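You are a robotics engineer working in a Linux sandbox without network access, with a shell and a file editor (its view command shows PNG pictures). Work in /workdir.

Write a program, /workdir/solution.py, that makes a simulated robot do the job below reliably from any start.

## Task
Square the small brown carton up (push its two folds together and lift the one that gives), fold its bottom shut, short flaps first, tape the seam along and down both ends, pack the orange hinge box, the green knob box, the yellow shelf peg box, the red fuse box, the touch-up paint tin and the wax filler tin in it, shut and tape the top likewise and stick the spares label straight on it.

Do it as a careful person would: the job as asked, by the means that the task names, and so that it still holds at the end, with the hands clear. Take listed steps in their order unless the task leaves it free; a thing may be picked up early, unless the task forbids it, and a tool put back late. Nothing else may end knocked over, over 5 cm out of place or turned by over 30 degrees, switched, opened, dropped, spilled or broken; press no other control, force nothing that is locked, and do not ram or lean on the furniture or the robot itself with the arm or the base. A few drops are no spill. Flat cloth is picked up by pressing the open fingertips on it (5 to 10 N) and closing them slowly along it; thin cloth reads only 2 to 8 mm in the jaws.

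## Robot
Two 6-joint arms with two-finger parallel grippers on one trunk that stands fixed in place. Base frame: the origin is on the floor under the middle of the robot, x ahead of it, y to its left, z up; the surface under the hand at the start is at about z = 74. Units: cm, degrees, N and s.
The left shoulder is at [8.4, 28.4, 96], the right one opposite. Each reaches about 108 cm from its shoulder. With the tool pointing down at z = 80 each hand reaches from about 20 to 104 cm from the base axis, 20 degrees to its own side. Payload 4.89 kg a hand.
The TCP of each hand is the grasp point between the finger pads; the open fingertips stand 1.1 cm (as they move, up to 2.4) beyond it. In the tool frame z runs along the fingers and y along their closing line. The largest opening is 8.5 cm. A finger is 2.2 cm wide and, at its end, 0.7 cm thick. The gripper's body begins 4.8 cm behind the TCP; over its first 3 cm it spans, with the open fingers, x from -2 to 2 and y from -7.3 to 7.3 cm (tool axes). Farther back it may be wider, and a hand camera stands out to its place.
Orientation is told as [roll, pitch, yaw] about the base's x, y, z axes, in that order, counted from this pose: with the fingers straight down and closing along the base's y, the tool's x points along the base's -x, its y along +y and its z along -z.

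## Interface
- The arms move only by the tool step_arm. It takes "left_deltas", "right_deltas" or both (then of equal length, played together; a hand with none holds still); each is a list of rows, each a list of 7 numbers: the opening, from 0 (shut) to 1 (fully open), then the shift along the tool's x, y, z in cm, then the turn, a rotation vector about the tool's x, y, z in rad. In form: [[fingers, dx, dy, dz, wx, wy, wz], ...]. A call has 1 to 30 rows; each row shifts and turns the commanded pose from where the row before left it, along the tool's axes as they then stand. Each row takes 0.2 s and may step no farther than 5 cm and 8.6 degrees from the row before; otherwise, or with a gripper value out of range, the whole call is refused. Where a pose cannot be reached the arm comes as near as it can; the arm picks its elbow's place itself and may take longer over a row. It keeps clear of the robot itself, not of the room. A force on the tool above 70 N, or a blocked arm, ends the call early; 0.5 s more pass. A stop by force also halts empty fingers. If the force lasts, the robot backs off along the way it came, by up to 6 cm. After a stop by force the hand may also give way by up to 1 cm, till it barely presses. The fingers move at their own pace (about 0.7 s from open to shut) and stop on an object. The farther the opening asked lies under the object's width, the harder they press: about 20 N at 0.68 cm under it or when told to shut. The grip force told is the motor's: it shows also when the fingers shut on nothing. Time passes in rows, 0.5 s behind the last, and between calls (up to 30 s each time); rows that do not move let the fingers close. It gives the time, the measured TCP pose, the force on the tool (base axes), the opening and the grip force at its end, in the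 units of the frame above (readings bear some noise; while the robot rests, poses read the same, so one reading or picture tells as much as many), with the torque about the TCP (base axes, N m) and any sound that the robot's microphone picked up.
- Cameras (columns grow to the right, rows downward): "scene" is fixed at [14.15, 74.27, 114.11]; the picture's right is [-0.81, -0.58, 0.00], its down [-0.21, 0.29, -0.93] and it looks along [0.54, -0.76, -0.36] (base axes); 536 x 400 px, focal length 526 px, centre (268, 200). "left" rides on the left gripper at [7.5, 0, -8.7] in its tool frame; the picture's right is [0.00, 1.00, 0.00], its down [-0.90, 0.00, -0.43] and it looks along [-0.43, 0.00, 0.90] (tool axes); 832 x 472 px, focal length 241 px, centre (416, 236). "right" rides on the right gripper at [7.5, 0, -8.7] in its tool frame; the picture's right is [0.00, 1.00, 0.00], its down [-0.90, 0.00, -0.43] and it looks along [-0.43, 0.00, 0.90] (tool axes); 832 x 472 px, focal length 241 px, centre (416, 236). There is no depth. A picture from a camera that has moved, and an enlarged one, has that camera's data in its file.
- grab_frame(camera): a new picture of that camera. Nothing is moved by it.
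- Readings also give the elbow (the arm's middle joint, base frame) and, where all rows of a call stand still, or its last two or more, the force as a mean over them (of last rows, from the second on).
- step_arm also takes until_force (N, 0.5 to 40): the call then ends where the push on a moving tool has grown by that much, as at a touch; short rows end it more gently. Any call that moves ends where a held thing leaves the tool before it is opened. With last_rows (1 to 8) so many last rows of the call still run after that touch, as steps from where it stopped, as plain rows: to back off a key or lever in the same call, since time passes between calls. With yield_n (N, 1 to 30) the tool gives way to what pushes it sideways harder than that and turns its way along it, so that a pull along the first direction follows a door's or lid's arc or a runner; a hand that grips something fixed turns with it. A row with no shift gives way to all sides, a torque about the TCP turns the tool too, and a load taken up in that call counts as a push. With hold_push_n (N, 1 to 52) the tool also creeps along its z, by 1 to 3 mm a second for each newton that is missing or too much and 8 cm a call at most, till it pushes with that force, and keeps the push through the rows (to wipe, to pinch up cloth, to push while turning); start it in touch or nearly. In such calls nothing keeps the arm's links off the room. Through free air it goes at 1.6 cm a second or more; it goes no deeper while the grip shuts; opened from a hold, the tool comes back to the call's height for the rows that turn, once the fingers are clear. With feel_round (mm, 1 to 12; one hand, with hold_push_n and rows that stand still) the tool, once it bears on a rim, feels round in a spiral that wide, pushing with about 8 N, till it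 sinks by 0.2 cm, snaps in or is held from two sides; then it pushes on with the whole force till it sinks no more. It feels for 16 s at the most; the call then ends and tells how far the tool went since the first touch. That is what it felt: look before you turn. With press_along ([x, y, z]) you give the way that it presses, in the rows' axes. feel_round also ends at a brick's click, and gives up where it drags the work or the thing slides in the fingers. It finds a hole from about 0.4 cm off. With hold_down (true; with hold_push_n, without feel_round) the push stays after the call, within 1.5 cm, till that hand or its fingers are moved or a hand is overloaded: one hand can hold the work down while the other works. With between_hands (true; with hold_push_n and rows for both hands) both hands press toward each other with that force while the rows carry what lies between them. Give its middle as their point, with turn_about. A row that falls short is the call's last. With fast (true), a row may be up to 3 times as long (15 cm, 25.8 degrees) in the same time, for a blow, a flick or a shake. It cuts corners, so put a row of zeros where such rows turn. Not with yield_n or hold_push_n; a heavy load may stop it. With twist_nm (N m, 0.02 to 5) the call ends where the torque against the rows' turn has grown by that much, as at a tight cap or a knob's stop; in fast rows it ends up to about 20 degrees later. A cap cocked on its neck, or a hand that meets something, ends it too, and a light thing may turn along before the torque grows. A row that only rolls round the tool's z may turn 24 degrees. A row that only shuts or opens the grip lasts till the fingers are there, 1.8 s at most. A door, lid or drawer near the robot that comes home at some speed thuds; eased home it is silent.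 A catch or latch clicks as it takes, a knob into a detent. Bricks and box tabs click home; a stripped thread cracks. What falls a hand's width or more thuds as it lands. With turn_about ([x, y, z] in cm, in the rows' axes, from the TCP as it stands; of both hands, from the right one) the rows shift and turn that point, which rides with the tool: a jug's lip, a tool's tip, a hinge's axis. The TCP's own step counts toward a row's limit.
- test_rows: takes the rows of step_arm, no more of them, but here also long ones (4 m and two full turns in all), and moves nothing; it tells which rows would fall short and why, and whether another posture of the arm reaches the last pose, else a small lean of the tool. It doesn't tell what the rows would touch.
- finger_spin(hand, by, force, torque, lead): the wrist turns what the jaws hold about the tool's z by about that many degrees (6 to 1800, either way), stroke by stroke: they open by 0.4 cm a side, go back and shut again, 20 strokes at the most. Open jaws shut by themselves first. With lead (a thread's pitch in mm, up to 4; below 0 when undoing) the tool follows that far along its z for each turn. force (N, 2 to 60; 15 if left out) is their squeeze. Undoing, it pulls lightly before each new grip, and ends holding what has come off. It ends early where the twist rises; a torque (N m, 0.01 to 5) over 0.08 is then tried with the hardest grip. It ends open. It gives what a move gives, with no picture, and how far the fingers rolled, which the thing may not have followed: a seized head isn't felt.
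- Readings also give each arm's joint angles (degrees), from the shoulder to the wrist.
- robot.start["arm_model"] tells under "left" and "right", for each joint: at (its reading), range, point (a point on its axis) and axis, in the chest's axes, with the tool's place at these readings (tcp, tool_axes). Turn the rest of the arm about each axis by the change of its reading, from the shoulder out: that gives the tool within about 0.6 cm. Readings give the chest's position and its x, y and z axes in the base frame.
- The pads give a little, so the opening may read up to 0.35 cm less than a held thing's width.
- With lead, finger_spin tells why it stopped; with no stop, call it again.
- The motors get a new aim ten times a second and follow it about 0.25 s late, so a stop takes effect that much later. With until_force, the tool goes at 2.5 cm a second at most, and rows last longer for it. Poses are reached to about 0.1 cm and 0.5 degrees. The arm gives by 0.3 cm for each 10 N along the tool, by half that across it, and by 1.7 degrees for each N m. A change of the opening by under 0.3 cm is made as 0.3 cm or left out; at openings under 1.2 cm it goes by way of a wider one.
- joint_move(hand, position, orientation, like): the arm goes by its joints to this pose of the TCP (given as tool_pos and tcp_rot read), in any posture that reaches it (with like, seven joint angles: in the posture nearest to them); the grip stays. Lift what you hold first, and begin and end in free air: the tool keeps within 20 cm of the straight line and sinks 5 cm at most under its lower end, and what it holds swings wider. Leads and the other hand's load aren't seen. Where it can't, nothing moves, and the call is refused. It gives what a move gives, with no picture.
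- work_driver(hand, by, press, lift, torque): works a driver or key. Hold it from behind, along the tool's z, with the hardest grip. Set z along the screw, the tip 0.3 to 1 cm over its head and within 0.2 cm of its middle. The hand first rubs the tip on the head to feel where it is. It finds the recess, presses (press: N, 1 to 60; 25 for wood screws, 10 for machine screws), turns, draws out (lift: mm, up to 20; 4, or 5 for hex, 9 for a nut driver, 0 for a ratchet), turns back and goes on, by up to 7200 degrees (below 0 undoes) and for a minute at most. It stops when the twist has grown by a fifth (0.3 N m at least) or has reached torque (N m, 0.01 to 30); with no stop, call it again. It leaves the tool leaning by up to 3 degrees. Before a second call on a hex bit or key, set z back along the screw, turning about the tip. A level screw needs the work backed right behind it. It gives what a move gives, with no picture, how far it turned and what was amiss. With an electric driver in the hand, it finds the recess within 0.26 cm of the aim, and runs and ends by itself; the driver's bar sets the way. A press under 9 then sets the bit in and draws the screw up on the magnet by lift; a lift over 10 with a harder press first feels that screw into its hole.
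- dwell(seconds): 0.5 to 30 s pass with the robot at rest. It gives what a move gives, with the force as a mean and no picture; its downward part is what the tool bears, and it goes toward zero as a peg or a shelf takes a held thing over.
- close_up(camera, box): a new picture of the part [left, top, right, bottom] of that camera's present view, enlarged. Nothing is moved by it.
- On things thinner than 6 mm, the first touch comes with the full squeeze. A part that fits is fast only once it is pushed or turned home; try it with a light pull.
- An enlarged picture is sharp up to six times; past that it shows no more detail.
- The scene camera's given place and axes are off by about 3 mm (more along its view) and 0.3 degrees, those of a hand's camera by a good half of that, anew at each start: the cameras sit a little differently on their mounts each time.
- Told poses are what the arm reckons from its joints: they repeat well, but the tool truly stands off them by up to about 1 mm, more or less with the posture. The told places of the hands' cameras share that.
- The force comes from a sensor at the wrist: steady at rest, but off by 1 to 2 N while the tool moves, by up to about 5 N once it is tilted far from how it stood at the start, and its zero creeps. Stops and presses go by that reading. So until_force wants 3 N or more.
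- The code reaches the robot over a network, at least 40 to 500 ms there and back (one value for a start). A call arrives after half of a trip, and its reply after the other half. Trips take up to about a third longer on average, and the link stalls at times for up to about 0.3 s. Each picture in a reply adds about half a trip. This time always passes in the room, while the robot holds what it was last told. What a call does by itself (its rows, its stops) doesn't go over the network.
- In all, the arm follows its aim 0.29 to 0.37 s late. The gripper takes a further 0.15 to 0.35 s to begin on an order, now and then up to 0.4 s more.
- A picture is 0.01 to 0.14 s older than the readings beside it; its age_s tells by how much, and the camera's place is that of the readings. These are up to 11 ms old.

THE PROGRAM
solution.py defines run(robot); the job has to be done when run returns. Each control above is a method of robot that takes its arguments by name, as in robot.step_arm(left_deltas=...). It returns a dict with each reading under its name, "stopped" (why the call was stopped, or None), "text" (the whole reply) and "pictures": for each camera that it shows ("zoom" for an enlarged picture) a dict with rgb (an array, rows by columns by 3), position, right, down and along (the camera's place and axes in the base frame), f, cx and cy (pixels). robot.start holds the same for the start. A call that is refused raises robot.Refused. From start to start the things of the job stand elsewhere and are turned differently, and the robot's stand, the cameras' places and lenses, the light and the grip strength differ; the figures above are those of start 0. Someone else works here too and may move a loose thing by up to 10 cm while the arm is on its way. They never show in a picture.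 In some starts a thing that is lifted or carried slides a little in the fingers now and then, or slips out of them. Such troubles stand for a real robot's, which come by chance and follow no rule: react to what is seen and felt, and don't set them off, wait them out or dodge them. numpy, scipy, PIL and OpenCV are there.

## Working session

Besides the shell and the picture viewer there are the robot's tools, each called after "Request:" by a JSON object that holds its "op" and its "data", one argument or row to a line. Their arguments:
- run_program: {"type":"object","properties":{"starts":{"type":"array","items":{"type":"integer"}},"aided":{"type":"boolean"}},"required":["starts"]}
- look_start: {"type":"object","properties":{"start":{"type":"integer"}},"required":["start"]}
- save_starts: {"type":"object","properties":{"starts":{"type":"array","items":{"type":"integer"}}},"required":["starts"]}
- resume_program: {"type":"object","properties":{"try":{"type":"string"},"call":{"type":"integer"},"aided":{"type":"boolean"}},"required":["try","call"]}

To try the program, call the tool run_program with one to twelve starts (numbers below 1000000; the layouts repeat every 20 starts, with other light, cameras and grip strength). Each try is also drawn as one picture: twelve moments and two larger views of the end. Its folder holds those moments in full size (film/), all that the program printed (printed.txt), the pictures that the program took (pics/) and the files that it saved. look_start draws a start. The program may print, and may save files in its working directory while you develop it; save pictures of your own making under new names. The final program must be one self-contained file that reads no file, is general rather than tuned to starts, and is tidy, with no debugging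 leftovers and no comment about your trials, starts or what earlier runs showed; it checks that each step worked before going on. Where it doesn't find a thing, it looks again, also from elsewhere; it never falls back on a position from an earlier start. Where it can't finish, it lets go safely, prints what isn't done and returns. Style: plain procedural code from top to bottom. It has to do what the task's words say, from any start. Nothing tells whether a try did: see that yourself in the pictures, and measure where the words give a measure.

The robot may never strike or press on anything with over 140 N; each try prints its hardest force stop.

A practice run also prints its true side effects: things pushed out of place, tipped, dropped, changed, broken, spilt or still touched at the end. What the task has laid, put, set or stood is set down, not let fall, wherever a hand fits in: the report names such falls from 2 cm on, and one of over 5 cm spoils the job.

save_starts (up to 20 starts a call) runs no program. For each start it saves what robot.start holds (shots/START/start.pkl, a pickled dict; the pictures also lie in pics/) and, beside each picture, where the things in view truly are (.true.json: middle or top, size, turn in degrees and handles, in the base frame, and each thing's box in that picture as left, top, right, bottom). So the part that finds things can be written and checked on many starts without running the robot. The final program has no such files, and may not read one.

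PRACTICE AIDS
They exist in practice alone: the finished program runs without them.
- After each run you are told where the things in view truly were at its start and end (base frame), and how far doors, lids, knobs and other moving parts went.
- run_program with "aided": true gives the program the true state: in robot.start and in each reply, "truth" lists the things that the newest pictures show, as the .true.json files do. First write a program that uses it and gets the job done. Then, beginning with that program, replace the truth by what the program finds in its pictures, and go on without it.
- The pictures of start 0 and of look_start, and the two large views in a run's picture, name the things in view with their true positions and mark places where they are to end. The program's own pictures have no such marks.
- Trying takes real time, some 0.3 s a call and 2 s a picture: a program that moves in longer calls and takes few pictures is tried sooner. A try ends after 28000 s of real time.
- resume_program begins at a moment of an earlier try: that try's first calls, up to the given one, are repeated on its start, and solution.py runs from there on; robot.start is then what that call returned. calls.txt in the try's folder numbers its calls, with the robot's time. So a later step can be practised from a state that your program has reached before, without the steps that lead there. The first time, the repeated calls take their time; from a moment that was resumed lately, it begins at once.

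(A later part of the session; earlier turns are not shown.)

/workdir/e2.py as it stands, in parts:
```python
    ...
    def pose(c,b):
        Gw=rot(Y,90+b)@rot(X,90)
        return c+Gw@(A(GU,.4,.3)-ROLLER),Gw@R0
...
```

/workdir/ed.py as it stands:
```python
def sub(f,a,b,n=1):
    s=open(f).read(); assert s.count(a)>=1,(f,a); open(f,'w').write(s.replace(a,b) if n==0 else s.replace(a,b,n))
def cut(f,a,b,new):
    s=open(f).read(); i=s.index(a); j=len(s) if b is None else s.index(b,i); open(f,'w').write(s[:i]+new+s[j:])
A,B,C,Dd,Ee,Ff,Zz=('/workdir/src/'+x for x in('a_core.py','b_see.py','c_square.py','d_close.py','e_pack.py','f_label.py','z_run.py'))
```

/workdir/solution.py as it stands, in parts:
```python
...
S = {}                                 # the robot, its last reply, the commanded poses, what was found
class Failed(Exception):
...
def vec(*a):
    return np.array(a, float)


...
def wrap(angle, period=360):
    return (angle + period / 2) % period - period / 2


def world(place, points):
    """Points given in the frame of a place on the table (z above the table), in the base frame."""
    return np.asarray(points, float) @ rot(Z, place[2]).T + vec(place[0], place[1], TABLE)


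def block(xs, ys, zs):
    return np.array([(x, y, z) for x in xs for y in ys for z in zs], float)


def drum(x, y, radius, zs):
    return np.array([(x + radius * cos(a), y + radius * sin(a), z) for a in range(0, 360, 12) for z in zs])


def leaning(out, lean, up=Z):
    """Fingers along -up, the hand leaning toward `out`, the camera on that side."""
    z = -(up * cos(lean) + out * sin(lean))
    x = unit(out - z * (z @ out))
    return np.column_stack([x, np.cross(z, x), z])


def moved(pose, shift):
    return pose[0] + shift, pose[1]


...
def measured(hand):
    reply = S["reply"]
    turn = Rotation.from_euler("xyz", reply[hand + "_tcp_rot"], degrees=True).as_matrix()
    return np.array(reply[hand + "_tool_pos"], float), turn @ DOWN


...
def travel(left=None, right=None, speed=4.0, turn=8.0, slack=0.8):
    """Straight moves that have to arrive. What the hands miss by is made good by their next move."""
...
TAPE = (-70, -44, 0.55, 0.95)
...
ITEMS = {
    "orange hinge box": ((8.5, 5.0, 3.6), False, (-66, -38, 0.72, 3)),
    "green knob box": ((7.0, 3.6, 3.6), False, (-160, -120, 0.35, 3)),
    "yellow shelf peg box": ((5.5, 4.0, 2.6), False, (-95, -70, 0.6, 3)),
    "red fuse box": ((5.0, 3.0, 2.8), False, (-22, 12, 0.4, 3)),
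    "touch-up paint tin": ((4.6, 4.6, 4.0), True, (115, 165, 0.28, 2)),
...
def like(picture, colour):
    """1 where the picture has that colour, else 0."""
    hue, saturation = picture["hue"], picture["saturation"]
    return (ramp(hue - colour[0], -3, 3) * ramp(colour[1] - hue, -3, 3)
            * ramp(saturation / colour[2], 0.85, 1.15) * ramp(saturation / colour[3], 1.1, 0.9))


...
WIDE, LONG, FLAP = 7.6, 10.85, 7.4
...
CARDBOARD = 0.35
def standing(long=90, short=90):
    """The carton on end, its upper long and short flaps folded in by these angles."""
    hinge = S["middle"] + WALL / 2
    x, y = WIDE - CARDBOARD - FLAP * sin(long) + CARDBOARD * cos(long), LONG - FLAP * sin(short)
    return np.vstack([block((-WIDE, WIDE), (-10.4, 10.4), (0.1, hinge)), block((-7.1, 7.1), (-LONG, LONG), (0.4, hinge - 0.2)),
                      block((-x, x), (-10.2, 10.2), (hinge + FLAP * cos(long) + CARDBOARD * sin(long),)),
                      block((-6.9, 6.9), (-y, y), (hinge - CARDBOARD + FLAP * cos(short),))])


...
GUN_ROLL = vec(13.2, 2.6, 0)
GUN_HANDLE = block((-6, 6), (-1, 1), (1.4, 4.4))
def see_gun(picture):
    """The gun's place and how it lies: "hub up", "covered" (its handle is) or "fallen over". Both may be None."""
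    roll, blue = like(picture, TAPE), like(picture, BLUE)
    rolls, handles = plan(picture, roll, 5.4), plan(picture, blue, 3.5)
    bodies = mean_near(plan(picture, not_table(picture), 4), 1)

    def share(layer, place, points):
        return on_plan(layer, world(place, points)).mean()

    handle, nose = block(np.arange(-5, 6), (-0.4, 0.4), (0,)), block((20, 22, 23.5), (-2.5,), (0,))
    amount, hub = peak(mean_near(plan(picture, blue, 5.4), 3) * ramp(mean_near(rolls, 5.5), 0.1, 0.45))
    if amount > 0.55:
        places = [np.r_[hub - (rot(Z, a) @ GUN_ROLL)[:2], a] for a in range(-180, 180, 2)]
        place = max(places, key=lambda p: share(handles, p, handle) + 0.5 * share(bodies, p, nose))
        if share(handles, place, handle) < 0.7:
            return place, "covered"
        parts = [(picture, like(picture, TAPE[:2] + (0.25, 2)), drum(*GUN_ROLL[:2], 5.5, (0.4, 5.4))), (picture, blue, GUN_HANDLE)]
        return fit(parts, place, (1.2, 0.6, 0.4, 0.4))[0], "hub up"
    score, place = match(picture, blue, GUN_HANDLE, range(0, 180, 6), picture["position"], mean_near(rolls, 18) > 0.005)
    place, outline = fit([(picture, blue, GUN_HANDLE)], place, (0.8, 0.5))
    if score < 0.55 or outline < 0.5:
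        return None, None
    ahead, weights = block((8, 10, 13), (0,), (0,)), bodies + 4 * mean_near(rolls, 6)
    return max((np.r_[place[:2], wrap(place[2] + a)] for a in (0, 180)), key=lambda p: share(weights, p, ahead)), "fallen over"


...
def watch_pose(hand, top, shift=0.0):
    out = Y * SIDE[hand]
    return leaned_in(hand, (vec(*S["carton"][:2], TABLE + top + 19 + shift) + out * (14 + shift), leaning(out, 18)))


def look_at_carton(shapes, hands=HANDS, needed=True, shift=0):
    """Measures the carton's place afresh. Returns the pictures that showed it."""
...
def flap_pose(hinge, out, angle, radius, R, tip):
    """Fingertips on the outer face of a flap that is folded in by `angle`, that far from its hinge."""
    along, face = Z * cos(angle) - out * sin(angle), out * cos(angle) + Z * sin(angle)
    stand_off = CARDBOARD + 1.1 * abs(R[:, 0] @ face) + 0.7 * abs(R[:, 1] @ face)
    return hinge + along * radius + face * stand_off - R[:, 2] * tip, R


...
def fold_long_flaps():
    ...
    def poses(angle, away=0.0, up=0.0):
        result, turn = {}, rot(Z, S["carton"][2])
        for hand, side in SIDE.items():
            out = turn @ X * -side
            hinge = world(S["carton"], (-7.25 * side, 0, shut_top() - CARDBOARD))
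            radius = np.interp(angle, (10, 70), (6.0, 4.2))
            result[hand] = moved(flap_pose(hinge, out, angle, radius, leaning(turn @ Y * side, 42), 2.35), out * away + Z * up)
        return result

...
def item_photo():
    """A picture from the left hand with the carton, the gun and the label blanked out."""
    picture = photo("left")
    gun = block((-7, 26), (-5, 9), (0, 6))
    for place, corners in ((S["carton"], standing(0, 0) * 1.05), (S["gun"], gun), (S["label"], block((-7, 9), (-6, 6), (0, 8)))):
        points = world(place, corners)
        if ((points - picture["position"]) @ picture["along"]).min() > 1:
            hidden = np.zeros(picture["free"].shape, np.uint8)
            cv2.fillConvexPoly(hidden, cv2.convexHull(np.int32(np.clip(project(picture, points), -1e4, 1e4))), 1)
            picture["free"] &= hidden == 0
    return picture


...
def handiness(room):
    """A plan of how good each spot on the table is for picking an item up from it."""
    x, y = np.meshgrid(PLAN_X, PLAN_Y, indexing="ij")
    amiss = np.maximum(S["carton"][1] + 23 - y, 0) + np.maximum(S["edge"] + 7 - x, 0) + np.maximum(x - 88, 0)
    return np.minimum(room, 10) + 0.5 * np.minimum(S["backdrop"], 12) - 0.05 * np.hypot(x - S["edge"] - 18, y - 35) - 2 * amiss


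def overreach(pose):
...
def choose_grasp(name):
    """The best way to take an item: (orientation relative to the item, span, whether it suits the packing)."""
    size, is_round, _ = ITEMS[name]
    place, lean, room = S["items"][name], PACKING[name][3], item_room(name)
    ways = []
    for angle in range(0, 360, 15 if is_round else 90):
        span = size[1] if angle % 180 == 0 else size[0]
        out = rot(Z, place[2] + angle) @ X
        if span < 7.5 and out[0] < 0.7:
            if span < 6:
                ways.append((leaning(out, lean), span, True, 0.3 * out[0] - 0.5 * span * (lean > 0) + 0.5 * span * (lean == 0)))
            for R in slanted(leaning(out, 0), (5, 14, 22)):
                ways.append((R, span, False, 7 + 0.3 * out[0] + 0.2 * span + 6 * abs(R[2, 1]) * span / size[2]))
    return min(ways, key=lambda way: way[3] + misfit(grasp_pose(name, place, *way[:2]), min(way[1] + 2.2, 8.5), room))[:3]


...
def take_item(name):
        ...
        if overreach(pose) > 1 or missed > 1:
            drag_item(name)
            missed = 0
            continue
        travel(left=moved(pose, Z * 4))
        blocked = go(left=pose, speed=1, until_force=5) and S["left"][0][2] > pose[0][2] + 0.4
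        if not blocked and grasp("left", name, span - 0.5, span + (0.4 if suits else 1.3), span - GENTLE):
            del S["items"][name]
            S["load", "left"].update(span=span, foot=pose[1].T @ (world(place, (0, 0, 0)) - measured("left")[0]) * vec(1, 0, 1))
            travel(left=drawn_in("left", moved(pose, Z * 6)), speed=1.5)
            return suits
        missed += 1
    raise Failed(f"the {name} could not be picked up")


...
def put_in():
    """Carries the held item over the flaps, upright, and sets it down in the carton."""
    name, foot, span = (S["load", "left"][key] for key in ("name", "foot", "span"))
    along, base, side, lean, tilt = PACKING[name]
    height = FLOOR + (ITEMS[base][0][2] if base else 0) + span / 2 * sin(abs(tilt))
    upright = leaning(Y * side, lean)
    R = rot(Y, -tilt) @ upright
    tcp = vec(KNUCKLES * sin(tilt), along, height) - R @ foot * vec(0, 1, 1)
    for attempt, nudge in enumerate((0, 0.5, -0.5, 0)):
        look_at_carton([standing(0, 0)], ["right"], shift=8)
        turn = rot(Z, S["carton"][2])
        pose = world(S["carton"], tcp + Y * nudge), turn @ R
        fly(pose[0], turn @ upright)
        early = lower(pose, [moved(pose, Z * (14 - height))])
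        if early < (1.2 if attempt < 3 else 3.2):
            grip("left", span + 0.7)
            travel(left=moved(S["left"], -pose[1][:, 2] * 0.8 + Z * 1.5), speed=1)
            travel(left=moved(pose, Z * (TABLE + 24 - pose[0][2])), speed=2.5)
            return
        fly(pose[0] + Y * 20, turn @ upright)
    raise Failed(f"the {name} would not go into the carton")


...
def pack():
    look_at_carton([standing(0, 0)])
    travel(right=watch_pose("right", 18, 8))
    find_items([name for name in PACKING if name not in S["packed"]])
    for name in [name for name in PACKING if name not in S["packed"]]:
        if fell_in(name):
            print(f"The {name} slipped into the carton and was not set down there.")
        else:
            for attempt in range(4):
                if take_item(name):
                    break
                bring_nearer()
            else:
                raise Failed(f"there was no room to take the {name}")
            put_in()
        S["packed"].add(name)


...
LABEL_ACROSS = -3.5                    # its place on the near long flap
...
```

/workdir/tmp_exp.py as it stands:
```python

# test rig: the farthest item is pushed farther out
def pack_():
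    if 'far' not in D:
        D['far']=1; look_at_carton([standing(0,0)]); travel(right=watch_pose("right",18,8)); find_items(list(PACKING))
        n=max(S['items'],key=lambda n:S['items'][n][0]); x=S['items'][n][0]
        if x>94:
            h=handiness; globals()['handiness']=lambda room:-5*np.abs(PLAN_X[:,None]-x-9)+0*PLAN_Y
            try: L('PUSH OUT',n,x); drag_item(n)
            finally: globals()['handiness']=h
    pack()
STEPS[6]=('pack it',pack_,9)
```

```bash
cd /workdir && cat > p1.py <<'EOF'
from ed import *
sub(Ee,'''    upright = leaning(Y * side, lean)
''','''    length = sum(ITEMS[name][0][:2]) - span
    along = np.sign(along) * min(abs(along), LONG - CARDBOARD - 0.65 - length / 2)
    upright = leaning(Y * side, lean)
''')
sub(Ee,'''    for attempt, nudge in enumerate((0, 0.5, -0.5, 0)):
        look_at_carton([standing(0, 0)], ["right"], shift=8)
''','''    for attempt, nudge in enumerate(vec(0, 0.5, -0.5, 0) * side):
        look_at_carton([standing(0, 0)], ["right"], shift=8)
        S["carton"] += S["misjudged"]
''')
sub(Ee,'''    travel(right=watch_pose("right", 18, 8))
''','''    seen_by_both = S["carton"]
    look_at_carton([standing(0, 0)], ["right"], shift=8)
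    S["misjudged"] = np.clip(seen_by_both - S["carton"], -1, 1)      # by the right camera alone, which keeps watch
''')
EOF
python3 p1.py && python3 mk.py final && awk 'length>125{print FILENAME": "FNR": "length}' src/*.py; wc -l solution.py; cat src/f_label.py
```

```text
src/b_see.py: 243: 127
src/b_see.py: 291: 131
src/b_see.py: 298: 127
src/d_close.py: 57: 127
src/e_pack.py: 43: 129
src/e_pack.py: 79: 127
src/e_pack.py: 119: 128
src/e_pack.py: 181: 128
src/f_label.py: 115: 126
1699 solution.py


# ---------------------------------------------------------------- the label

PINCH = 1.4                            # how far the fingertips reach over the label's free end
LAY_PITCH = 42
LAY_DROOP = LAY_PITCH + 8              # the label's slope as it hangs from the fingers
LABEL_ACROSS = -3.5                    # its place on the near long flap


def pinch_pose(tip, heading, pitch):
    """The fingers one above the other, pointing along a heading and down by `pitch`, their shut tips at that point."""
    R = rot(Z, heading) @ rot(Y, pitch - 90) @ DOWN @ rot(Z, 90)
    return tip - R[:, 2] * 2.35, R


def pinch_label():
    """Takes the label by the end that stands off the dispenser and peels it upward."""
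    raise_hands(TABLE + 26, ["right"])
    set_opening(right=8.5)
    for height in (14, 22, 30):
        travel(right=(world(S["label"], (0, 0, DISPENSER + height)), rot(Z, S["label"][2]) @ rot(Y, -15) @ DOWN))
        place = see_label(photo("right"), where=around(S["label"], 14))
        if place is not None:
            break
    else:
        raise Failed("the label was not found")
    moved_by = np.linalg.norm(place[:2] - S["label"][:2])
    S["label"] = place
    if moved_by > 3:
        return False
    ahead = rot(Z, place[2]) @ X
    pose = pinch_pose(world(place, (PINCH - LABEL[0] / 2, 0, DISPENSER + 0.3)), place[2], 30)
    set_opening(right=2.6)
    travel(right=moved(pose, Z * 9 - ahead * 4))
    travel(right=moved(pose, -ahead * 4))
    if go(right=pose, speed=0.8, until_force=4):
        travel(right=moved(pose, -ahead * 5))
        return False
    grip("right", 0)
    travel(right=moved(pose, Z * 4), speed=0.5)
    travel(right=moved(pose, Z * 18), speed=2)
    return True


def hand_over_label(along, up, lean=35):
    """The left fingertips over the label's place."""
    R = leaning(rot(Z, S["carton"][2]) @ Y, lean)
    return world(S["carton"], (LABEL_ACROSS, along, shut_top() + up + 1.1 * sin(lean))) - R[:, 2] * 2.35, R


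def hang_label():
    """Holds the label square over its place, its far end 4 cm up. Returns that pose, or None if no label is held."""
    heading = S["carton"][2] + 90
    axes = rot(Z, heading) @ rot(Y, LAY_DROOP)
    far_end = world(S["carton"], (LABEL_ACROSS, LABEL[0] / 2, shut_top() + 4))
    middle = far_end - axes[:, 0] * LABEL[0] / 2
    pose = pinch_pose(far_end - axes[:, 0] * (LABEL[0] - PINCH), heading, LAY_PITCH)
    set_opening(left=8.5)
    travel(left=hand_over_label(13, 15), right=moved(pose, Z * 3), speed=2.5, turn=6)
    for attempt in range(3):
        travel(right=pose, speed=1)
        S["reply"] = S["robot"].dwell(seconds=0.6)
        picture = photo("left", middle + block((-8, 8), (-8, 8), (0,)) @ axes.T)
        picture.update({key: axes.T @ picture[key] for key in ("right", "down", "along")},
                       position=axes.T @ (picture["position"] - middle) + Z * TABLE)
        off, share = fit([(picture, white(picture), label_paper(0))], (0, 0, 0), (2.0, 1.2, 0.6, 0.4))
        if share < 0.35:
            return None
        turn = rot(axes[:, 2], -off[2])
        pose = middle + turn @ (pose[0] - middle - axes[:, :2] @ off[:2]), turn @ pose[1]
        if np.hypot(*off[:2]) < 0.6 and abs(off[2]) < 3:
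            break
    return pose


def press_label(along):
    """The left fingertips come down on the label and stay there."""
    travel(left=hand_over_label(along, 1.2))
    go(left=hand_over_label(along, -0.8), speed=0.25, until_force=3)
    go(left=moved(S["left"], -Z * 0.35), speed=0.3)


def stick_label():
    for attempt in range(5):
        look_at_carton([standing()])
        hanging = hang_label() if pinch_label() else None
        if hanging is not None:
            break
    else:
        raise Failed("the label could not be picked up")
    along, length = rot(Z, S["carton"][2]) @ Y, LABEL[0] - PINCH
    arc = [moved(hanging, along * length * (cos(LAY_DROOP) - cos(a)) + Z * (length * (sin(a) - sin(LAY_DROOP)) - 4))
           for a in np.linspace(LAY_DROOP, 9, 14)]
    travel(right=arc[0], speed=0.8)
    set_opening(left=0)
    play(right=arc)
    travel(left=hand_over_label(6, 4))
    press_label(3.6)
    travel(left=hand_over_label(3.6, 1.2))
    press_label(1.5)
    grip("right", 1.7)
    go(right=moved(arc[-1], -along * 3.5), speed=0.3)
    travel(right=moved(arc[-1], Z * 10 - along * 14), speed=2)
    travel(left=hand_over_label(1.5, 1.2))
    for opening in (0, 3.6):
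        set_opening(left=opening)
        for spot in (4.2, 2.5, 0.8, -0.9, -2.6, -4.2):
            press_label(spot)
            travel(left=hand_over_label(spot, 1.2))
    set_opening(left=8.5, right=8.5)
    goal = np.r_[world(S["carton"], (LABEL_ACROSS, 0, 0))[:2], S["carton"][2] + 90]
    for picture in look_at_carton([standing()]):
        place = see_label(picture, shut_top(), goal[2] + np.arange(-28, 29, 7), around(goal, 8))
        if place is not None and np.linalg.norm(place[:2] - goal[:2]) < 2.5 and abs(wrap(place[2] - S["carton"][2] - 90)) < 5:
            return
    raise Failed("the label does not lie straight on the carton")
```

```bash
cd /workdir && cat > p1.py <<'EOF'
from ed import *
sub(B,'''    return np.vstack([block((-WIDE, WIDE), (-10.4, 10.4), (0.1, hinge)), block((-7.1, 7.1), (-LONG, LONG), (0.4, hinge - 0.2)),
''','''    return np.vstack([block((-WIDE, WIDE), (-10.4, 10.4), (0.1, hinge)),
                      block((-7.1, 7.1), (-LONG, LONG), (0.4, hinge - 0.2)),
''')
sub(B,'''        parts = [(picture, like(picture, TAPE[:2] + (0.25, 2)), drum(*GUN_ROLL[:2], 5.5, (0.4, 5.4))), (picture, blue, GUN_HANDLE)]
''','''        parts = [(picture, like(picture, TAPE[:2] + (0.25, 2)), drum(*GUN_ROLL[:2], 5.5, (0.4, 5.4))),
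                 (picture, blue, GUN_HANDLE)]
''')
sub(B,'''    return max((np.r_[place[:2], wrap(place[2] + a)] for a in (0, 180)), key=lambda p: share(weights, p, ahead)), "fallen over"
''','''    places = [np.r_[place[:2], wrap(place[2] + a)] for a in (0, 180)]
    return max(places, key=lambda p: share(weights, p, ahead)), "fallen over"
''')
sub(Dd,'''            result[hand] = moved(flap_pose(hinge, out, angle, radius, leaning(turn @ Y * side, 42), 2.35), out * away + Z * up)
''','''            R = leaning(turn @ Y * side, 42)
            result[hand] = moved(flap_pose(hinge, out, angle, radius, R, 2.35), out * away + Z * up)
''')
sub(Ee,'''    gun = block((-7, 26), (-5, 9), (0, 6))
    for place, corners in ((S["carton"], standing(0, 0) * 1.05), (S["gun"], gun), (S["label"], block((-7, 9), (-6, 6), (0, 8)))):
''','''    gun, dispenser = block((-7, 26), (-5, 9), (0, 6)), block((-7, 9), (-6, 6), (0, 8))
    for place, corners in ((S["carton"], standing(0, 0) * 1.05), (S["gun"], gun), (S["label"], dispenser)):
''')
sub(Ee,'''    amiss = np.maximum(S["carton"][1] + 23 - y, 0) + np.maximum(S["edge"] + 7 - x, 0) + np.maximum(x - 88, 0)
    return np.minimum(room, 10) + 0.5 * np.minimum(S["backdrop"], 12) - 0.05 * np.hypot(x - S["edge"] - 18, y - 35) - 2 * amiss
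''','''    amiss = np.maximum(S["carton"][1] + 23 - y, 0) + np.maximum(S["edge"] + 7 - x, 0) + np.maximum(x - 88, 0)
    far = np.hypot(x - S["edge"] - 18, y - 35)
    return np.minimum(room, 10) + 0.5 * np.minimum(S["backdrop"], 12) - 0.05 * far - 2 * amiss
''')
sub(Ee,'''ways.append((leaning(out, lean), span, True, 0.3 * out[0] - 0.5 * span * (lean > 0) + 0.5 * span * (lean == 0)))''',
'''ways.append((leaning(out, lean), span, True, 0.3 * out[0] + span * (-0.5 if lean else 0.5)))''')
sub(Ee,'''            S["load", "left"].update(span=span, foot=pose[1].T @ (world(place, (0, 0, 0)) - measured("left")[0]) * vec(1, 0, 1))
''','''            foot = pose[1].T @ (world(place, (0, 0, 0)) - measured("left")[0])
            S["load", "left"].update(span=span, foot=foot * vec(1, 0, 1))
''')
sub(Ff,'''        if place is not None and np.linalg.norm(place[:2] - goal[:2]) < 2.5 and abs(wrap(place[2] - S["carton"][2] - 90)) < 5:
''','''        if place is not None and np.linalg.norm(place[:2] - goal[:2]) < 2.5 and abs(wrap(place[2] - goal[2])) < 5:
''')
sub(Ff,'''    goal = np.r_[world(S["carton"], (LABEL_ACROSS, 0, 0))[:2], S["carton"][2] + 90]
    for picture in look_at_carton([standing()]):
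''','''    pictures = look_at_carton([standing()])
    goal = np.r_[world(S["carton"], (LABEL_ACROSS, 0, 0))[:2], S["carton"][2] + 90]
    for picture in pictures:
''')
EOF
python3 p1.py && python3 mk.py final && awk 'length>125{print FILENAME": "FNR": "length}' src/*.py; wc -l solution.py
```

```text
1706 solution.py
```

Request:
{"op": "run_program", "data": {
  "starts": [91,92,93,94,95,96,97,98,99,100,101,102]
}}

```text
start 91: the program ran to its end; ended at 1294 s after 655 calls; force stops 0; side effects: none; picture: runs/064_start91/film.png
truly, at the start (base frame, cm): small brown carton middle [72.1, 3.6, 74.2], turned -83.0 degrees; orange hinge box middle [69.3, 29.6, 75.8], turned -65.0 degrees; small brown carton inside top [67.7, 3.1, 81.6], turned -83.0 degrees; green knob box middle [87.6, 36.4, 75.8], turned -102.0 degrees; yellow shelf peg box middle [79.6, 38.3, 75.3], turned 142.0 degrees; red fuse box middle [98.0, 27.5, 75.4], turned 36.0 degrees; touch-up paint tin middle [88.8, 22.5, 76.0], turned -40.0 degrees; wax filler tin middle [98.6, 17.3, 75.2], turned -92.0 degrees; spares label middle [93.6, -47.8, 81.5], turned -75.0 degrees; small brown carton back bottom flap middle [65.1, -11.8, 75.1], turned to 0.0 degrees (shut 90.0, open 0.0); small brown carton right bottom flap middle [65.9, -15.0, 74.4], turned to -0.0 degrees (shut 90.0, open 0.0); small brown carton front bottom flap middle [63.4, 2.6, 74.2], turned to 0.0 degrees (shut 90.0, open 0.0); small brown carton left bottom flap middle [63.4, 5.9, 74.8], turned to 0.0 degrees (shut 90.0, open 0.0); small brown carton back wall middle [73.8, -10.8, 75.1], turned to 178.0 degrees (shut 90.0, open 0.0); small brown carton left wall middle [71.7, 6.9, 74.8], turned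 to 2.0 degrees (shut 90.0, open 0.0); small brown carton back top flap middle [82.5, -9.7, 75.1], turned to 0.0 degrees (shut 90.0, open 0.0)
truly, at the end (base frame, cm): small brown carton middle [81.4, 2.9, 79.2], turned -89.0 degrees; spares label middle [70.6, 2.6, 84.5], turned 2.0 degrees; small brown carton right top flap middle [74.2, -4.1, 83.9], turned to 89.9 degrees (shut 90.0, open 0.0); small brown carton left top flap middle [73.8, 9.9, 83.9], turned to 89.9 degrees (shut 90.0, open 0.0); small brown carton right wall middle [74.2, -7.8, 79.2], turned to 91.1 degrees (shut 90.0, open 0.0); small brown carton back top flap middle [70.3, 3.0, 84.3], turned to 90.2 degrees (shut 90.0, open 0.0); small brown carton left wall middle [73.8, 13.6, 79.2], turned to 91.1 degrees (shut 90.0, open 0.0); small brown carton front top flap middle [77.8, 2.8, 84.3], turned to 90.1 degrees (shut 90.0, open 0.0); small brown carton back wall middle [66.6, 2.9, 79.2], turned to 88.9 degrees (shut 90.0, open 0.0); blue tape gun middle [84.5, -31.5, 76.9], turned -6.0 degrees
truly, parts that move: small brown carton back bottom flap turns from 90 (shut) to 0 (open) degrees: 0 at the start, 0 to 90.3 on the way, 90 at the end; small brown carton right bottom flap turns from 90 (shut) to 0 (open) degrees: -0 at the start, -0 to 162.5 on the way, 89.7 at the end; small brown carton front bottom flap turns from 90 (shut) to 0 (open) degrees: 0 at the start, 0 to 90.3 on the way, 90 at the end; small brown carton left bottom flap turns from 90 (shut) to 0 (open) degrees: 0 at the start, 0 to 161.2 on the way, 89.7 at the end; small brown carton back wall turns from 90 (shut) to 0 (open) degrees: 178 at the start, 45 to 178 on the way, 88.9 at the end; small brown carton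 left wall turns from 90 (shut) to 0 (open) degrees: 2 at the start, 2 to 135 on the way, 91.1 at the end; small brown carton back top flap turns from 90 (shut) to 0 (open) degrees: 0 at the start, 0 to 90.3 on the way, 90.2 at the end; small brown carton left top flap turns from 90 (shut) to 0 (open) degrees: 0 at the start, 0 to 153 on the way, 89.9 at the end
The carton is packed, taped and labelled.

start 92: the program ran to its end; ended at 1304 s after 679 calls; force stops 0; side effects: none; picture: runs/064_start92/film.png
truly, at the start (base frame, cm): small brown carton middle [60.5, 1.1, 74.2], turned -105.0 degrees; orange hinge box middle [58.0, 44.4, 75.8], turned 56.0 degrees; small brown carton inside top [56.2, 2.3, 81.6], turned -105.0 degrees; green knob box middle [78.7, 26.2, 75.8], turned -70.0 degrees; yellow shelf peg box middle [75.6, 36.0, 75.3], turned -41.0 degrees; red fuse box middle [65.7, 22.1, 75.4], turned 33.0 degrees; touch-up paint tin middle [81.9, 10.3, 76.0], turned -94.0 degrees; wax filler tin middle [62.3, 31.2, 75.2], turned 149.0 degrees; spares label middle [81.1, -45.9, 81.5], turned -69.0 degrees; small brown carton back wall middle [56.7, -12.9, 75.1], turned to 178.0 degrees (shut 90.0, open 0.0); small brown carton back bottom flap middle [48.3, -10.5, 75.1], turned to 0.0 degrees (shut 90.0, open 0.0); small brown carton right bottom flap middle [47.8, -13.8, 74.4], turned to -0.0 degrees (shut 90.0, open 0.0); small brown carton back top flap middle [65.1, -15.2, 75.1], turned to 0.0 degrees (shut 90.0, open 0.0); small brown carton front bottom flap middle [52.1, 3.4, 74.2], turned to 0.0 degrees (shut 90.0, open 0.0); small brown carton left wall middle [61.4, 4.3, 74.8], turned to 2.0 degrees (shut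 90.0, open 0.0); small brown carton left bottom flap middle [53.3, 6.5, 74.8], turned to 0.0 degrees (shut 90.0, open 0.0)
truly, at the end (base frame, cm): small brown carton middle [72.3, 2.9, 79.2], turned -89.0 degrees; spares label middle [61.4, 2.5, 84.5], turned 1.0 degrees; small brown carton right top flap middle [65.1, -4.1, 83.9], turned to 89.9 degrees (shut 90.0, open 0.0); small brown carton left top flap middle [64.6, 9.9, 83.9], turned to 89.9 degrees (shut 90.0, open 0.0); small brown carton right wall middle [65.1, -7.8, 79.2], turned to 91.6 degrees (shut 90.0, open 0.0); blue tape gun middle [70.5, -28.2, 76.9], turned 0.0 degrees; small brown carton left wall middle [64.6, 13.6, 79.2], turned to 91.6 degrees (shut 90.0, open 0.0); small brown carton back top flap middle [61.1, 3.1, 84.3], turned to 90.2 degrees (shut 90.0, open 0.0); small brown carton front top flap middle [68.6, 2.8, 84.3], turned to 90.1 degrees (shut 90.0, open 0.0); small brown carton back wall middle [57.4, 3.0, 79.2], turned to 88.4 degrees (shut 90.0, open 0.0)
truly, parts that move: small brown carton back wall turns from 90 (shut) to 0 (open) degrees: 178 at the start, 45 to 178 on the way, 88.4 at the end; small brown carton back bottom flap turns from 90 (shut) to 0 (open) degrees: 0 at the start, 0 to 90.3 on the way, 90 at the end; small brown carton right bottom flap turns from 90 (shut) to 0 (open) degrees: -0 at the start, -0 to 161.4 on the way, 89.7 at the end; small brown carton back top flap turns from 90 (shut) to 0 (open) degrees: 0 at the start, 0 to 90.3 on the way, 90.2 at the end; small brown carton front bottom flap turns from 90 (shut) to 0 (open) degrees: 0 at the start, 0 to 90.3 on the way, 90 at the end; small brown carton left wall turns from 90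 (shut) to 0 (open) degrees: 2 at the start, 2 to 135 on the way, 91.6 at the end; small brown carton left bottom flap turns from 90 (shut) to 0 (open) degrees: 0 at the start, 0 to 164.7 on the way, 89.7 at the end; small brown carton left top flap turns from 90 (shut) to 0 (open) degrees: 0 at the start, 0 to 153.1 on the way, 89.9 at the end
Trouble at the step 'tape the bottom': the tape gun slipped out of the fingers.
The carton is packed, taped and labelled.

start 93: the program ran to its end; ended at 1344 s after 664 calls; force stops 0; side effects: none; picture: runs/064_start93/film.png
truly, at the start (base frame, cm): small brown carton middle [75.7, 15.8, 74.2], turned -64.0 degrees; orange hinge box middle [92.5, 55.6, 75.8], turned -13.0 degrees; small brown carton inside top [71.7, 13.9, 81.6], turned -64.0 degrees; green knob box middle [78.0, 38.7, 75.8], turned -25.0 degrees; yellow shelf peg box middle [93.4, 21.1, 75.3], turned -13.0 degrees; red fuse box middle [92.7, 29.6, 75.4], turned -66.0 degrees; touch-up paint tin middle [65.8, 32.4, 76.0], turned -48.0 degrees; wax filler tin middle [90.1, 46.5, 75.2], turned -169.0 degrees; spares label middle [94.5, -33.6, 81.5], turned -100.0 degrees; blue tape gun middle [79.6, -18.5, 76.9], turned -9.0 degrees; small brown carton back bottom flap middle [74.2, -1.0, 75.1], turned to 0.0 degrees (shut 90.0, open 0.0); small brown carton back wall middle [82.1, 2.8, 75.1], turned to 178.0 degrees (shut 90.0, open 0.0); small brown carton front bottom flap middle [67.8, 12.0, 74.2], turned to 0.0 degrees (shut 90.0, open 0.0); small brown carton left wall middle [74.2, 18.8, 74.8], turned to 2.0 degrees (shut 90.0, open 0.0); small brown carton left top flap middle [81.7, 22.5, 74.8], turned to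 0.0 degrees (shut 90.0, open 0.0); small brown carton left bottom flap middle [66.7, 15.1, 74.8], turned to 0.0 degrees (shut 90.0, open 0.0)
truly, at the end (base frame, cm): small brown carton middle [81.2, 4.2, 79.2], turned -88.0 degrees; spares label middle [70.2, 4.0, 84.5], turned 1.0 degrees; small brown carton left top flap middle [73.5, 11.2, 83.9], turned to 89.9 degrees (shut 90.0, open 0.0); small brown carton right top flap middle [74.1, -2.8, 83.9], turned to 89.9 degrees (shut 90.0, open 0.0); small brown carton left wall middle [73.4, 14.9, 79.2], turned to 91.5 degrees (shut 90.0, open 0.0); small brown carton right wall middle [74.1, -6.5, 79.2], turned to 91.5 degrees (shut 90.0, open 0.0); small brown carton back top flap middle [70.0, 4.3, 84.3], turned to 90.3 degrees (shut 90.0, open 0.0); blue tape gun middle [79.8, -18.7, 76.9], turned -10.0 degrees; small brown carton front top flap middle [77.5, 4.1, 84.3], turned to 90.2 degrees (shut 90.0, open 0.0); small brown carton back wall middle [66.3, 4.1, 79.2], turned to 88.5 degrees (shut 90.0, open 0.0)
truly, parts that move: small brown carton back bottom flap turns from 90 (shut) to 0 (open) degrees: 0 at the start, 0 to 90.4 on the way, 90 at the end; small brown carton back wall turns from 90 (shut) to 0 (open) degrees: 178 at the start, 45 to 178 on the way, 88.5 at the end; small brown carton front bottom flap turns from 90 (shut) to 0 (open) degrees: 0 at the start, 0 to 90.3 on the way, 90 at the end; small brown carton left wall turns from 90 (shut) to 0 (open) degrees: 2 at the start, 2 to 135 on the way, 91.5 at the end; small brown carton left top flap turns from 90 (shut) to 0 (open) degrees: 0 at the start, 0 to 153.1 on the way, 89.9 at the end; small brown carton left bottom flap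 turns from 90 (shut) to 0 (open) degrees: 0 at the start, 0 to 163.3 on the way, 89.7 at the end; small brown carton back top flap turns from 90 (shut) to 0 (open) degrees: 0 at the start, 0 to 90.3 on the way, 90.3 at the end; small brown carton front top flap turns from 90 (shut) to 0 (open) degrees: 0 at the start, -0.4 to 90.3 on the way, 90.2 at the end
The carton is packed, taped and labelled.

start 94: the program ran to its end; ended at 1247 s after 669 calls; force stops 0; side effects: none; picture: runs/064_start94/film.png
truly, at the start (base frame, cm): small brown carton middle [68.5, 19.4, 74.2], turned -75.0 degrees; orange hinge box middle [92.6, 39.8, 75.8], turned -120.0 degrees; small brown carton inside top [64.2, 18.2, 81.6], turned -75.0 degrees; green knob box middle [75.1, 46.4, 75.8], turned 102.0 degrees; yellow shelf peg box middle [68.5, 38.7, 75.3], turned 5.0 degrees; red fuse box middle [89.1, 22.3, 75.4], turned 97.0 degrees; touch-up paint tin middle [81.3, 37.6, 76.0], turned -142.0 degrees; wax filler tin middle [88.2, 55.5, 75.2], turned 39.0 degrees; spares label middle [66.3, -30.7, 81.5], turned -103.0 degrees; small brown carton back bottom flap middle [63.8, 3.1, 75.1], turned to 0.0 degrees (shut 90.0, open 0.0); small brown carton back wall middle [72.2, 5.4, 75.1], turned to 178.0 degrees (shut 90.0, open 0.0); blue tape gun middle [74.1, -15.3, 76.9], turned 3.0 degrees; small brown carton front bottom flap middle [60.0, 17.1, 74.2], turned to 0.0 degrees (shut 90.0, open 0.0); small brown carton left wall middle [67.6, 22.6, 74.8], turned to 2.0 degrees (shut 90.0, open 0.0); small brown carton left bottom flap middle [59.5, 20.4, 74.8], turned to 0.0 degrees (shut 90.0, open 0.0); small brown carton left top flap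 middle [75.7, 24.7, 74.8], turned to 0.0 degrees (shut 90.0, open 0.0)
truly, at the end (base frame, cm): small brown carton middle [77.4, 6.9, 79.2], turned -89.0 degrees; spares label middle [66.7, 6.6, 84.5], turned 1.0 degrees; small brown carton left top flap middle [69.8, 14.0, 83.9], turned to 89.9 degrees (shut 90.0, open 0.0); small brown carton left wall middle [69.9, 17.7, 79.2], turned to 90.9 degrees (shut 90.0, open 0.0); label dispenser middle [67.7, -31.1, 77.7], turned -103.0 degrees; small brown carton back top flap middle [66.3, 7.0, 84.3], turned to 90.2 degrees (shut 90.0, open 0.0); small brown carton right top flap middle [70.2, 0.0, 83.9], turned to 89.9 degrees (shut 90.0, open 0.0); small brown carton front top flap middle [73.8, 6.9, 84.3], turned to 90.1 degrees (shut 90.0, open 0.0); small brown carton right wall middle [70.1, -3.7, 79.2], turned to 90.9 degrees (shut 90.0, open 0.0); blue tape gun middle [74.2, -15.6, 76.9], turned 3.0 degrees; small brown carton back wall middle [62.6, 7.0, 79.2], turned to 89.1 degrees (shut 90.0, open 0.0)
truly, parts that move: small brown carton back bottom flap turns from 90 (shut) to 0 (open) degrees: 0 at the start, 0 to 90.4 on the way, 90 at the end; small brown carton back wall turns from 90 (shut) to 0 (open) degrees: 178 at the start, 45 to 178 on the way, 89.1 at the end; small brown carton front bottom flap turns from 90 (shut) to 0 (open) degrees: 0 at the start, 0 to 90.4 on the way, 90 at the end; small brown carton left wall turns from 90 (shut) to 0 (open) degrees: 2 at the start, 2 to 135 on the way, 90.9 at the end; small brown carton left bottom flap turns from 90 (shut) to 0 (open) degrees: 0 at the start, 0 to 157.1 on the way, 89.7 at the end; small brown carton left top flap turns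 from 90 (shut) to 0 (open) degrees: 0 at the start, 0 to 152.9 on the way, 89.9 at the end; small brown carton back top flap turns from 90 (shut) to 0 (open) degrees: 0 at the start, 0 to 90.3 on the way, 90.2 at the end; small brown carton right wall turns from 90 (shut) to 0 (open) degrees: 2 at the start, 2 to 135 on the way, 90.9 at the end
Trouble at the step 'pack it': the touch-up paint tin slipped out of the fingers.
The carton is packed, taped and labelled.

start 95: the program ran to its end; ended at 2438 s after 1119 calls; force stops 0; side effects: none; picture: runs/064_start95/film.png
truly, at the start (base frame, cm): small brown carton middle [79.6, 13.4, 74.2], turned -105.0 degrees; orange hinge box middle [77.4, 58.9, 75.8], turned 129.0 degrees; small brown carton inside top [75.3, 14.5, 81.6], turned -105.0 degrees; green knob box middle [85.3, 44.8, 75.8], turned 113.0 degrees; yellow shelf peg box middle [91.5, 34.7, 75.3], turned 86.0 degrees; red fuse box middle [99.2, 44.5, 75.4], turned 85.0 degrees; touch-up paint tin middle [93.6, 55.7, 76.0], turned 7.0 degrees; wax filler tin middle [77.2, 35.8, 75.2], turned -39.0 degrees; spares label middle [76.8, -34.4, 81.5], turned -76.0 degrees; small brown carton back bottom flap middle [67.3, 1.7, 75.1], turned to 0.0 degrees (shut 90.0, open 0.0); small brown carton right bottom flap middle [66.8, -1.5, 74.4], turned to -0.0 degrees (shut 90.0, open 0.0); small brown carton left bottom flap middle [72.4, 18.7, 74.8], turned to 0.0 degrees (shut 90.0, open 0.0); small brown carton front bottom flap middle [71.1, 15.7, 74.2], turned to 0.0 degrees (shut 90.0, open 0.0); small brown carton back wall middle [75.7, -0.6, 75.1], turned to 178.0 degrees (shut 90.0, open 0.0); small brown carton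 left wall middle [80.4, 16.5, 74.8], turned to 2.0 degrees (shut 90.0, open 0.0); small brown carton back top flap middle [84.1, -2.9, 75.1], turned to 0.0 degrees (shut 90.0, open 0.0)
truly, at the end (base frame, cm): small brown carton middle [81.5, 3.5, 79.2], turned -90.0 degrees; spares label middle [70.6, 3.0, 84.5], turned 0.0 degrees; small brown carton right top flap middle [74.0, -3.5, 83.9], turned to 90.0 degrees (shut 90.0, open 0.0); small brown carton left top flap middle [74.1, 10.5, 83.9], turned to 90.0 degrees (shut 90.0, open 0.0); small brown carton right wall middle [74.0, -7.2, 79.2], turned to 89.7 degrees (shut 90.0, open 0.0); small brown carton left wall middle [74.1, 14.2, 79.2], turned to 89.7 degrees (shut 90.0, open 0.0); small brown carton back top flap middle [70.3, 3.5, 84.3], turned to 90.3 degrees (shut 90.0, open 0.0); label dispenser middle [78.2, -34.0, 77.7], turned -76.0 degrees; small brown carton front top flap middle [77.8, 3.5, 84.3], turned to 90.2 degrees (shut 90.0, open 0.0); small brown carton back wall middle [66.6, 3.5, 79.2], turned to 90.3 degrees (shut 90.0, open 0.0)
truly, parts that move: small brown carton back bottom flap turns from 90 (shut) to 0 (open) degrees: 0 at the start, 0 to 90.3 on the way, 90 at the end; small brown carton right bottom flap turns from 90 (shut) to 0 (open) degrees: -0 at the start, -0 to 170.8 on the way, 89.9 at the end; small brown carton left bottom flap turns from 90 (shut) to 0 (open) degrees: 0 at the start, 0 to 152.6 on the way, 89.7 at the end; small brown carton front bottom flap turns from 90 (shut) to 0 (open) degrees: 0 at the start, 0 to 90.3 on the way, 90 at the end; small brown carton back wall turns from 90 (shut) to 0 (open) degrees: 178 at the start, 45 to 178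 on the way, 90.3 at the end; small brown carton left wall turns from 90 (shut) to 0 (open) degrees: 2 at the start, 2 to 135 on the way, 89.7 at the end; small brown carton back top flap turns from 90 (shut) to 0 (open) degrees: 0 at the start, 0 to 90.4 on the way, 90.3 at the end; small brown carton left top flap turns from 90 (shut) to 0 (open) degrees: 0 at the start, 0 to 152.9 on the way, 90 at the end
Trouble at the step 'pack it': the orange hinge box slipped out of the fingers.
Trouble at the step 'pack it': the red fuse box could not be picked up.
Trouble at the step 'pack it': the red fuse box could not be picked up.
The carton is packed, taped and labelled.

start 96: the program ran to its end; ended at 1150 s after 664 calls; force stops 0; side effects: none; picture: runs/064_start96/film.png
truly, at the start (base frame, cm): small brown carton middle [75.6, 22.5, 74.2], turned -88.0 degrees; orange hinge box middle [63.8, 60.0, 75.8], turned 153.0 degrees; small brown carton inside top [71.1, 22.4, 81.6], turned -88.0 degrees; green knob box middle [79.9, 39.6, 75.8], turned 65.0 degrees; yellow shelf peg box middle [63.0, 48.0, 75.3], turned -162.0 degrees; red fuse box middle [93.0, 19.8, 75.4], turned 149.0 degrees; touch-up paint tin middle [68.0, 38.5, 76.0], turned -4.0 degrees; wax filler tin middle [82.3, 53.0, 75.2], turned 58.0 degrees; spares label middle [75.5, -29.0, 81.5], turned -118.0 degrees; small brown carton back bottom flap middle [67.5, 7.7, 75.1], turned to 0.0 degrees (shut 90.0, open 0.0); small brown carton right bottom flap middle [68.0, 4.5, 74.4], turned to -0.0 degrees (shut 90.0, open 0.0); small brown carton back wall middle [76.2, 8.1, 75.1], turned to 178.0 degrees (shut 90.0, open 0.0); small brown carton front bottom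 flap middle [66.8, 22.2, 74.2], turned to 0.0 degrees (shut 90.0, open 0.0); blue tape gun middle [76.2, -11.9, 76.9], turned 0.0 degrees; small brown carton left bottom flap middle [67.1, 25.4, 74.8], turned to 0.0 degrees (shut 90.0, open 0.0); small brown carton back top flap middle [85.0, 8.4, 75.1], turned to 0.0 degrees (shut 90.0, open 0.0)
truly, at the end (base frame, cm): small brown carton middle [81.4, 9.2, 79.2], turned -90.0 degrees; spares label middle [70.7, 8.9, 84.5], turned 2.0 degrees; small brown carton left top flap middle [73.9, 16.2, 83.9], turned to 90.0 degrees (shut 90.0, open 0.0); small brown carton back top flap middle [70.2, 9.1, 84.3], turned to 90.3 degrees (shut 90.0, open 0.0); small brown carton left wall middle [73.9, 19.9, 79.2], turned to 89.7 degrees (shut 90.0, open 0.0); small brown carton front top flap middle [77.7, 9.2, 84.3], turned to 90.2 degrees (shut 90.0, open 0.0); label dispenser middle [76.8, -29.7, 77.7], turned -118.0 degrees; small brown carton back wall middle [66.5, 9.1, 79.2], turned to 90.3 degrees (shut 90.0, open 0.0); small brown carton right top flap middle [73.9, 2.2, 83.9], turned to 90.0 degrees (shut 90.0, open 0.0); blue tape gun middle [76.3, -12.0, 76.9], turned -1.0 degrees; small brown carton right wall middle [74.0, -1.5, 79.2], turned to 89.7 degrees (shut 90.0, open 0.0)
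truly, parts that move: small brown carton back bottom flap turns from 90 (shut) to 0 (open) degrees: 0 at the start, 0 to 90.3 on the way, 90 at the end; small brown carton right bottom flap turns from 90 (shut) to 0 (open) degrees: -0 at the start, -0 to 155.1 on the way, 89.7 at the end; small brown carton back wall turns from 90 (shut) to 0 (open) degrees: 178 at the start, 45 to 178 on the way, 90.3 at the end; small brown carton front bottom flap turns from 90 (shut) to 0 (open) degrees: 0 at the start, 0 to 90.3 on the way, 90 at the end; small brown carton left bottom flap turns from 90 (shut) to 0 (open) degrees: 0 at the start, 0 to 171.3 on the way, 89.7 at the end; small brown carton back top flap turns from 90 (shut) to 0 (open) degrees: 0 at the start, -0.1 to 90.3 on the way, 90.3 at the end; small brown carton left wall turns from 90 (shut) to 0 (open) degrees: 2 at the start, 2 to 135 on the way, 89.7 at the end; small brown carton left top flap turns from 90 (shut) to 0 (open) degrees: 0 at the start, 0 to 153.1 on the way, 90 at the end
The carton is packed, taped and labelled.

start 97: the program ran to its end; ended at 1154 s after 659 calls; force stops 0; side effects: none; picture: runs/064_start97/film.png
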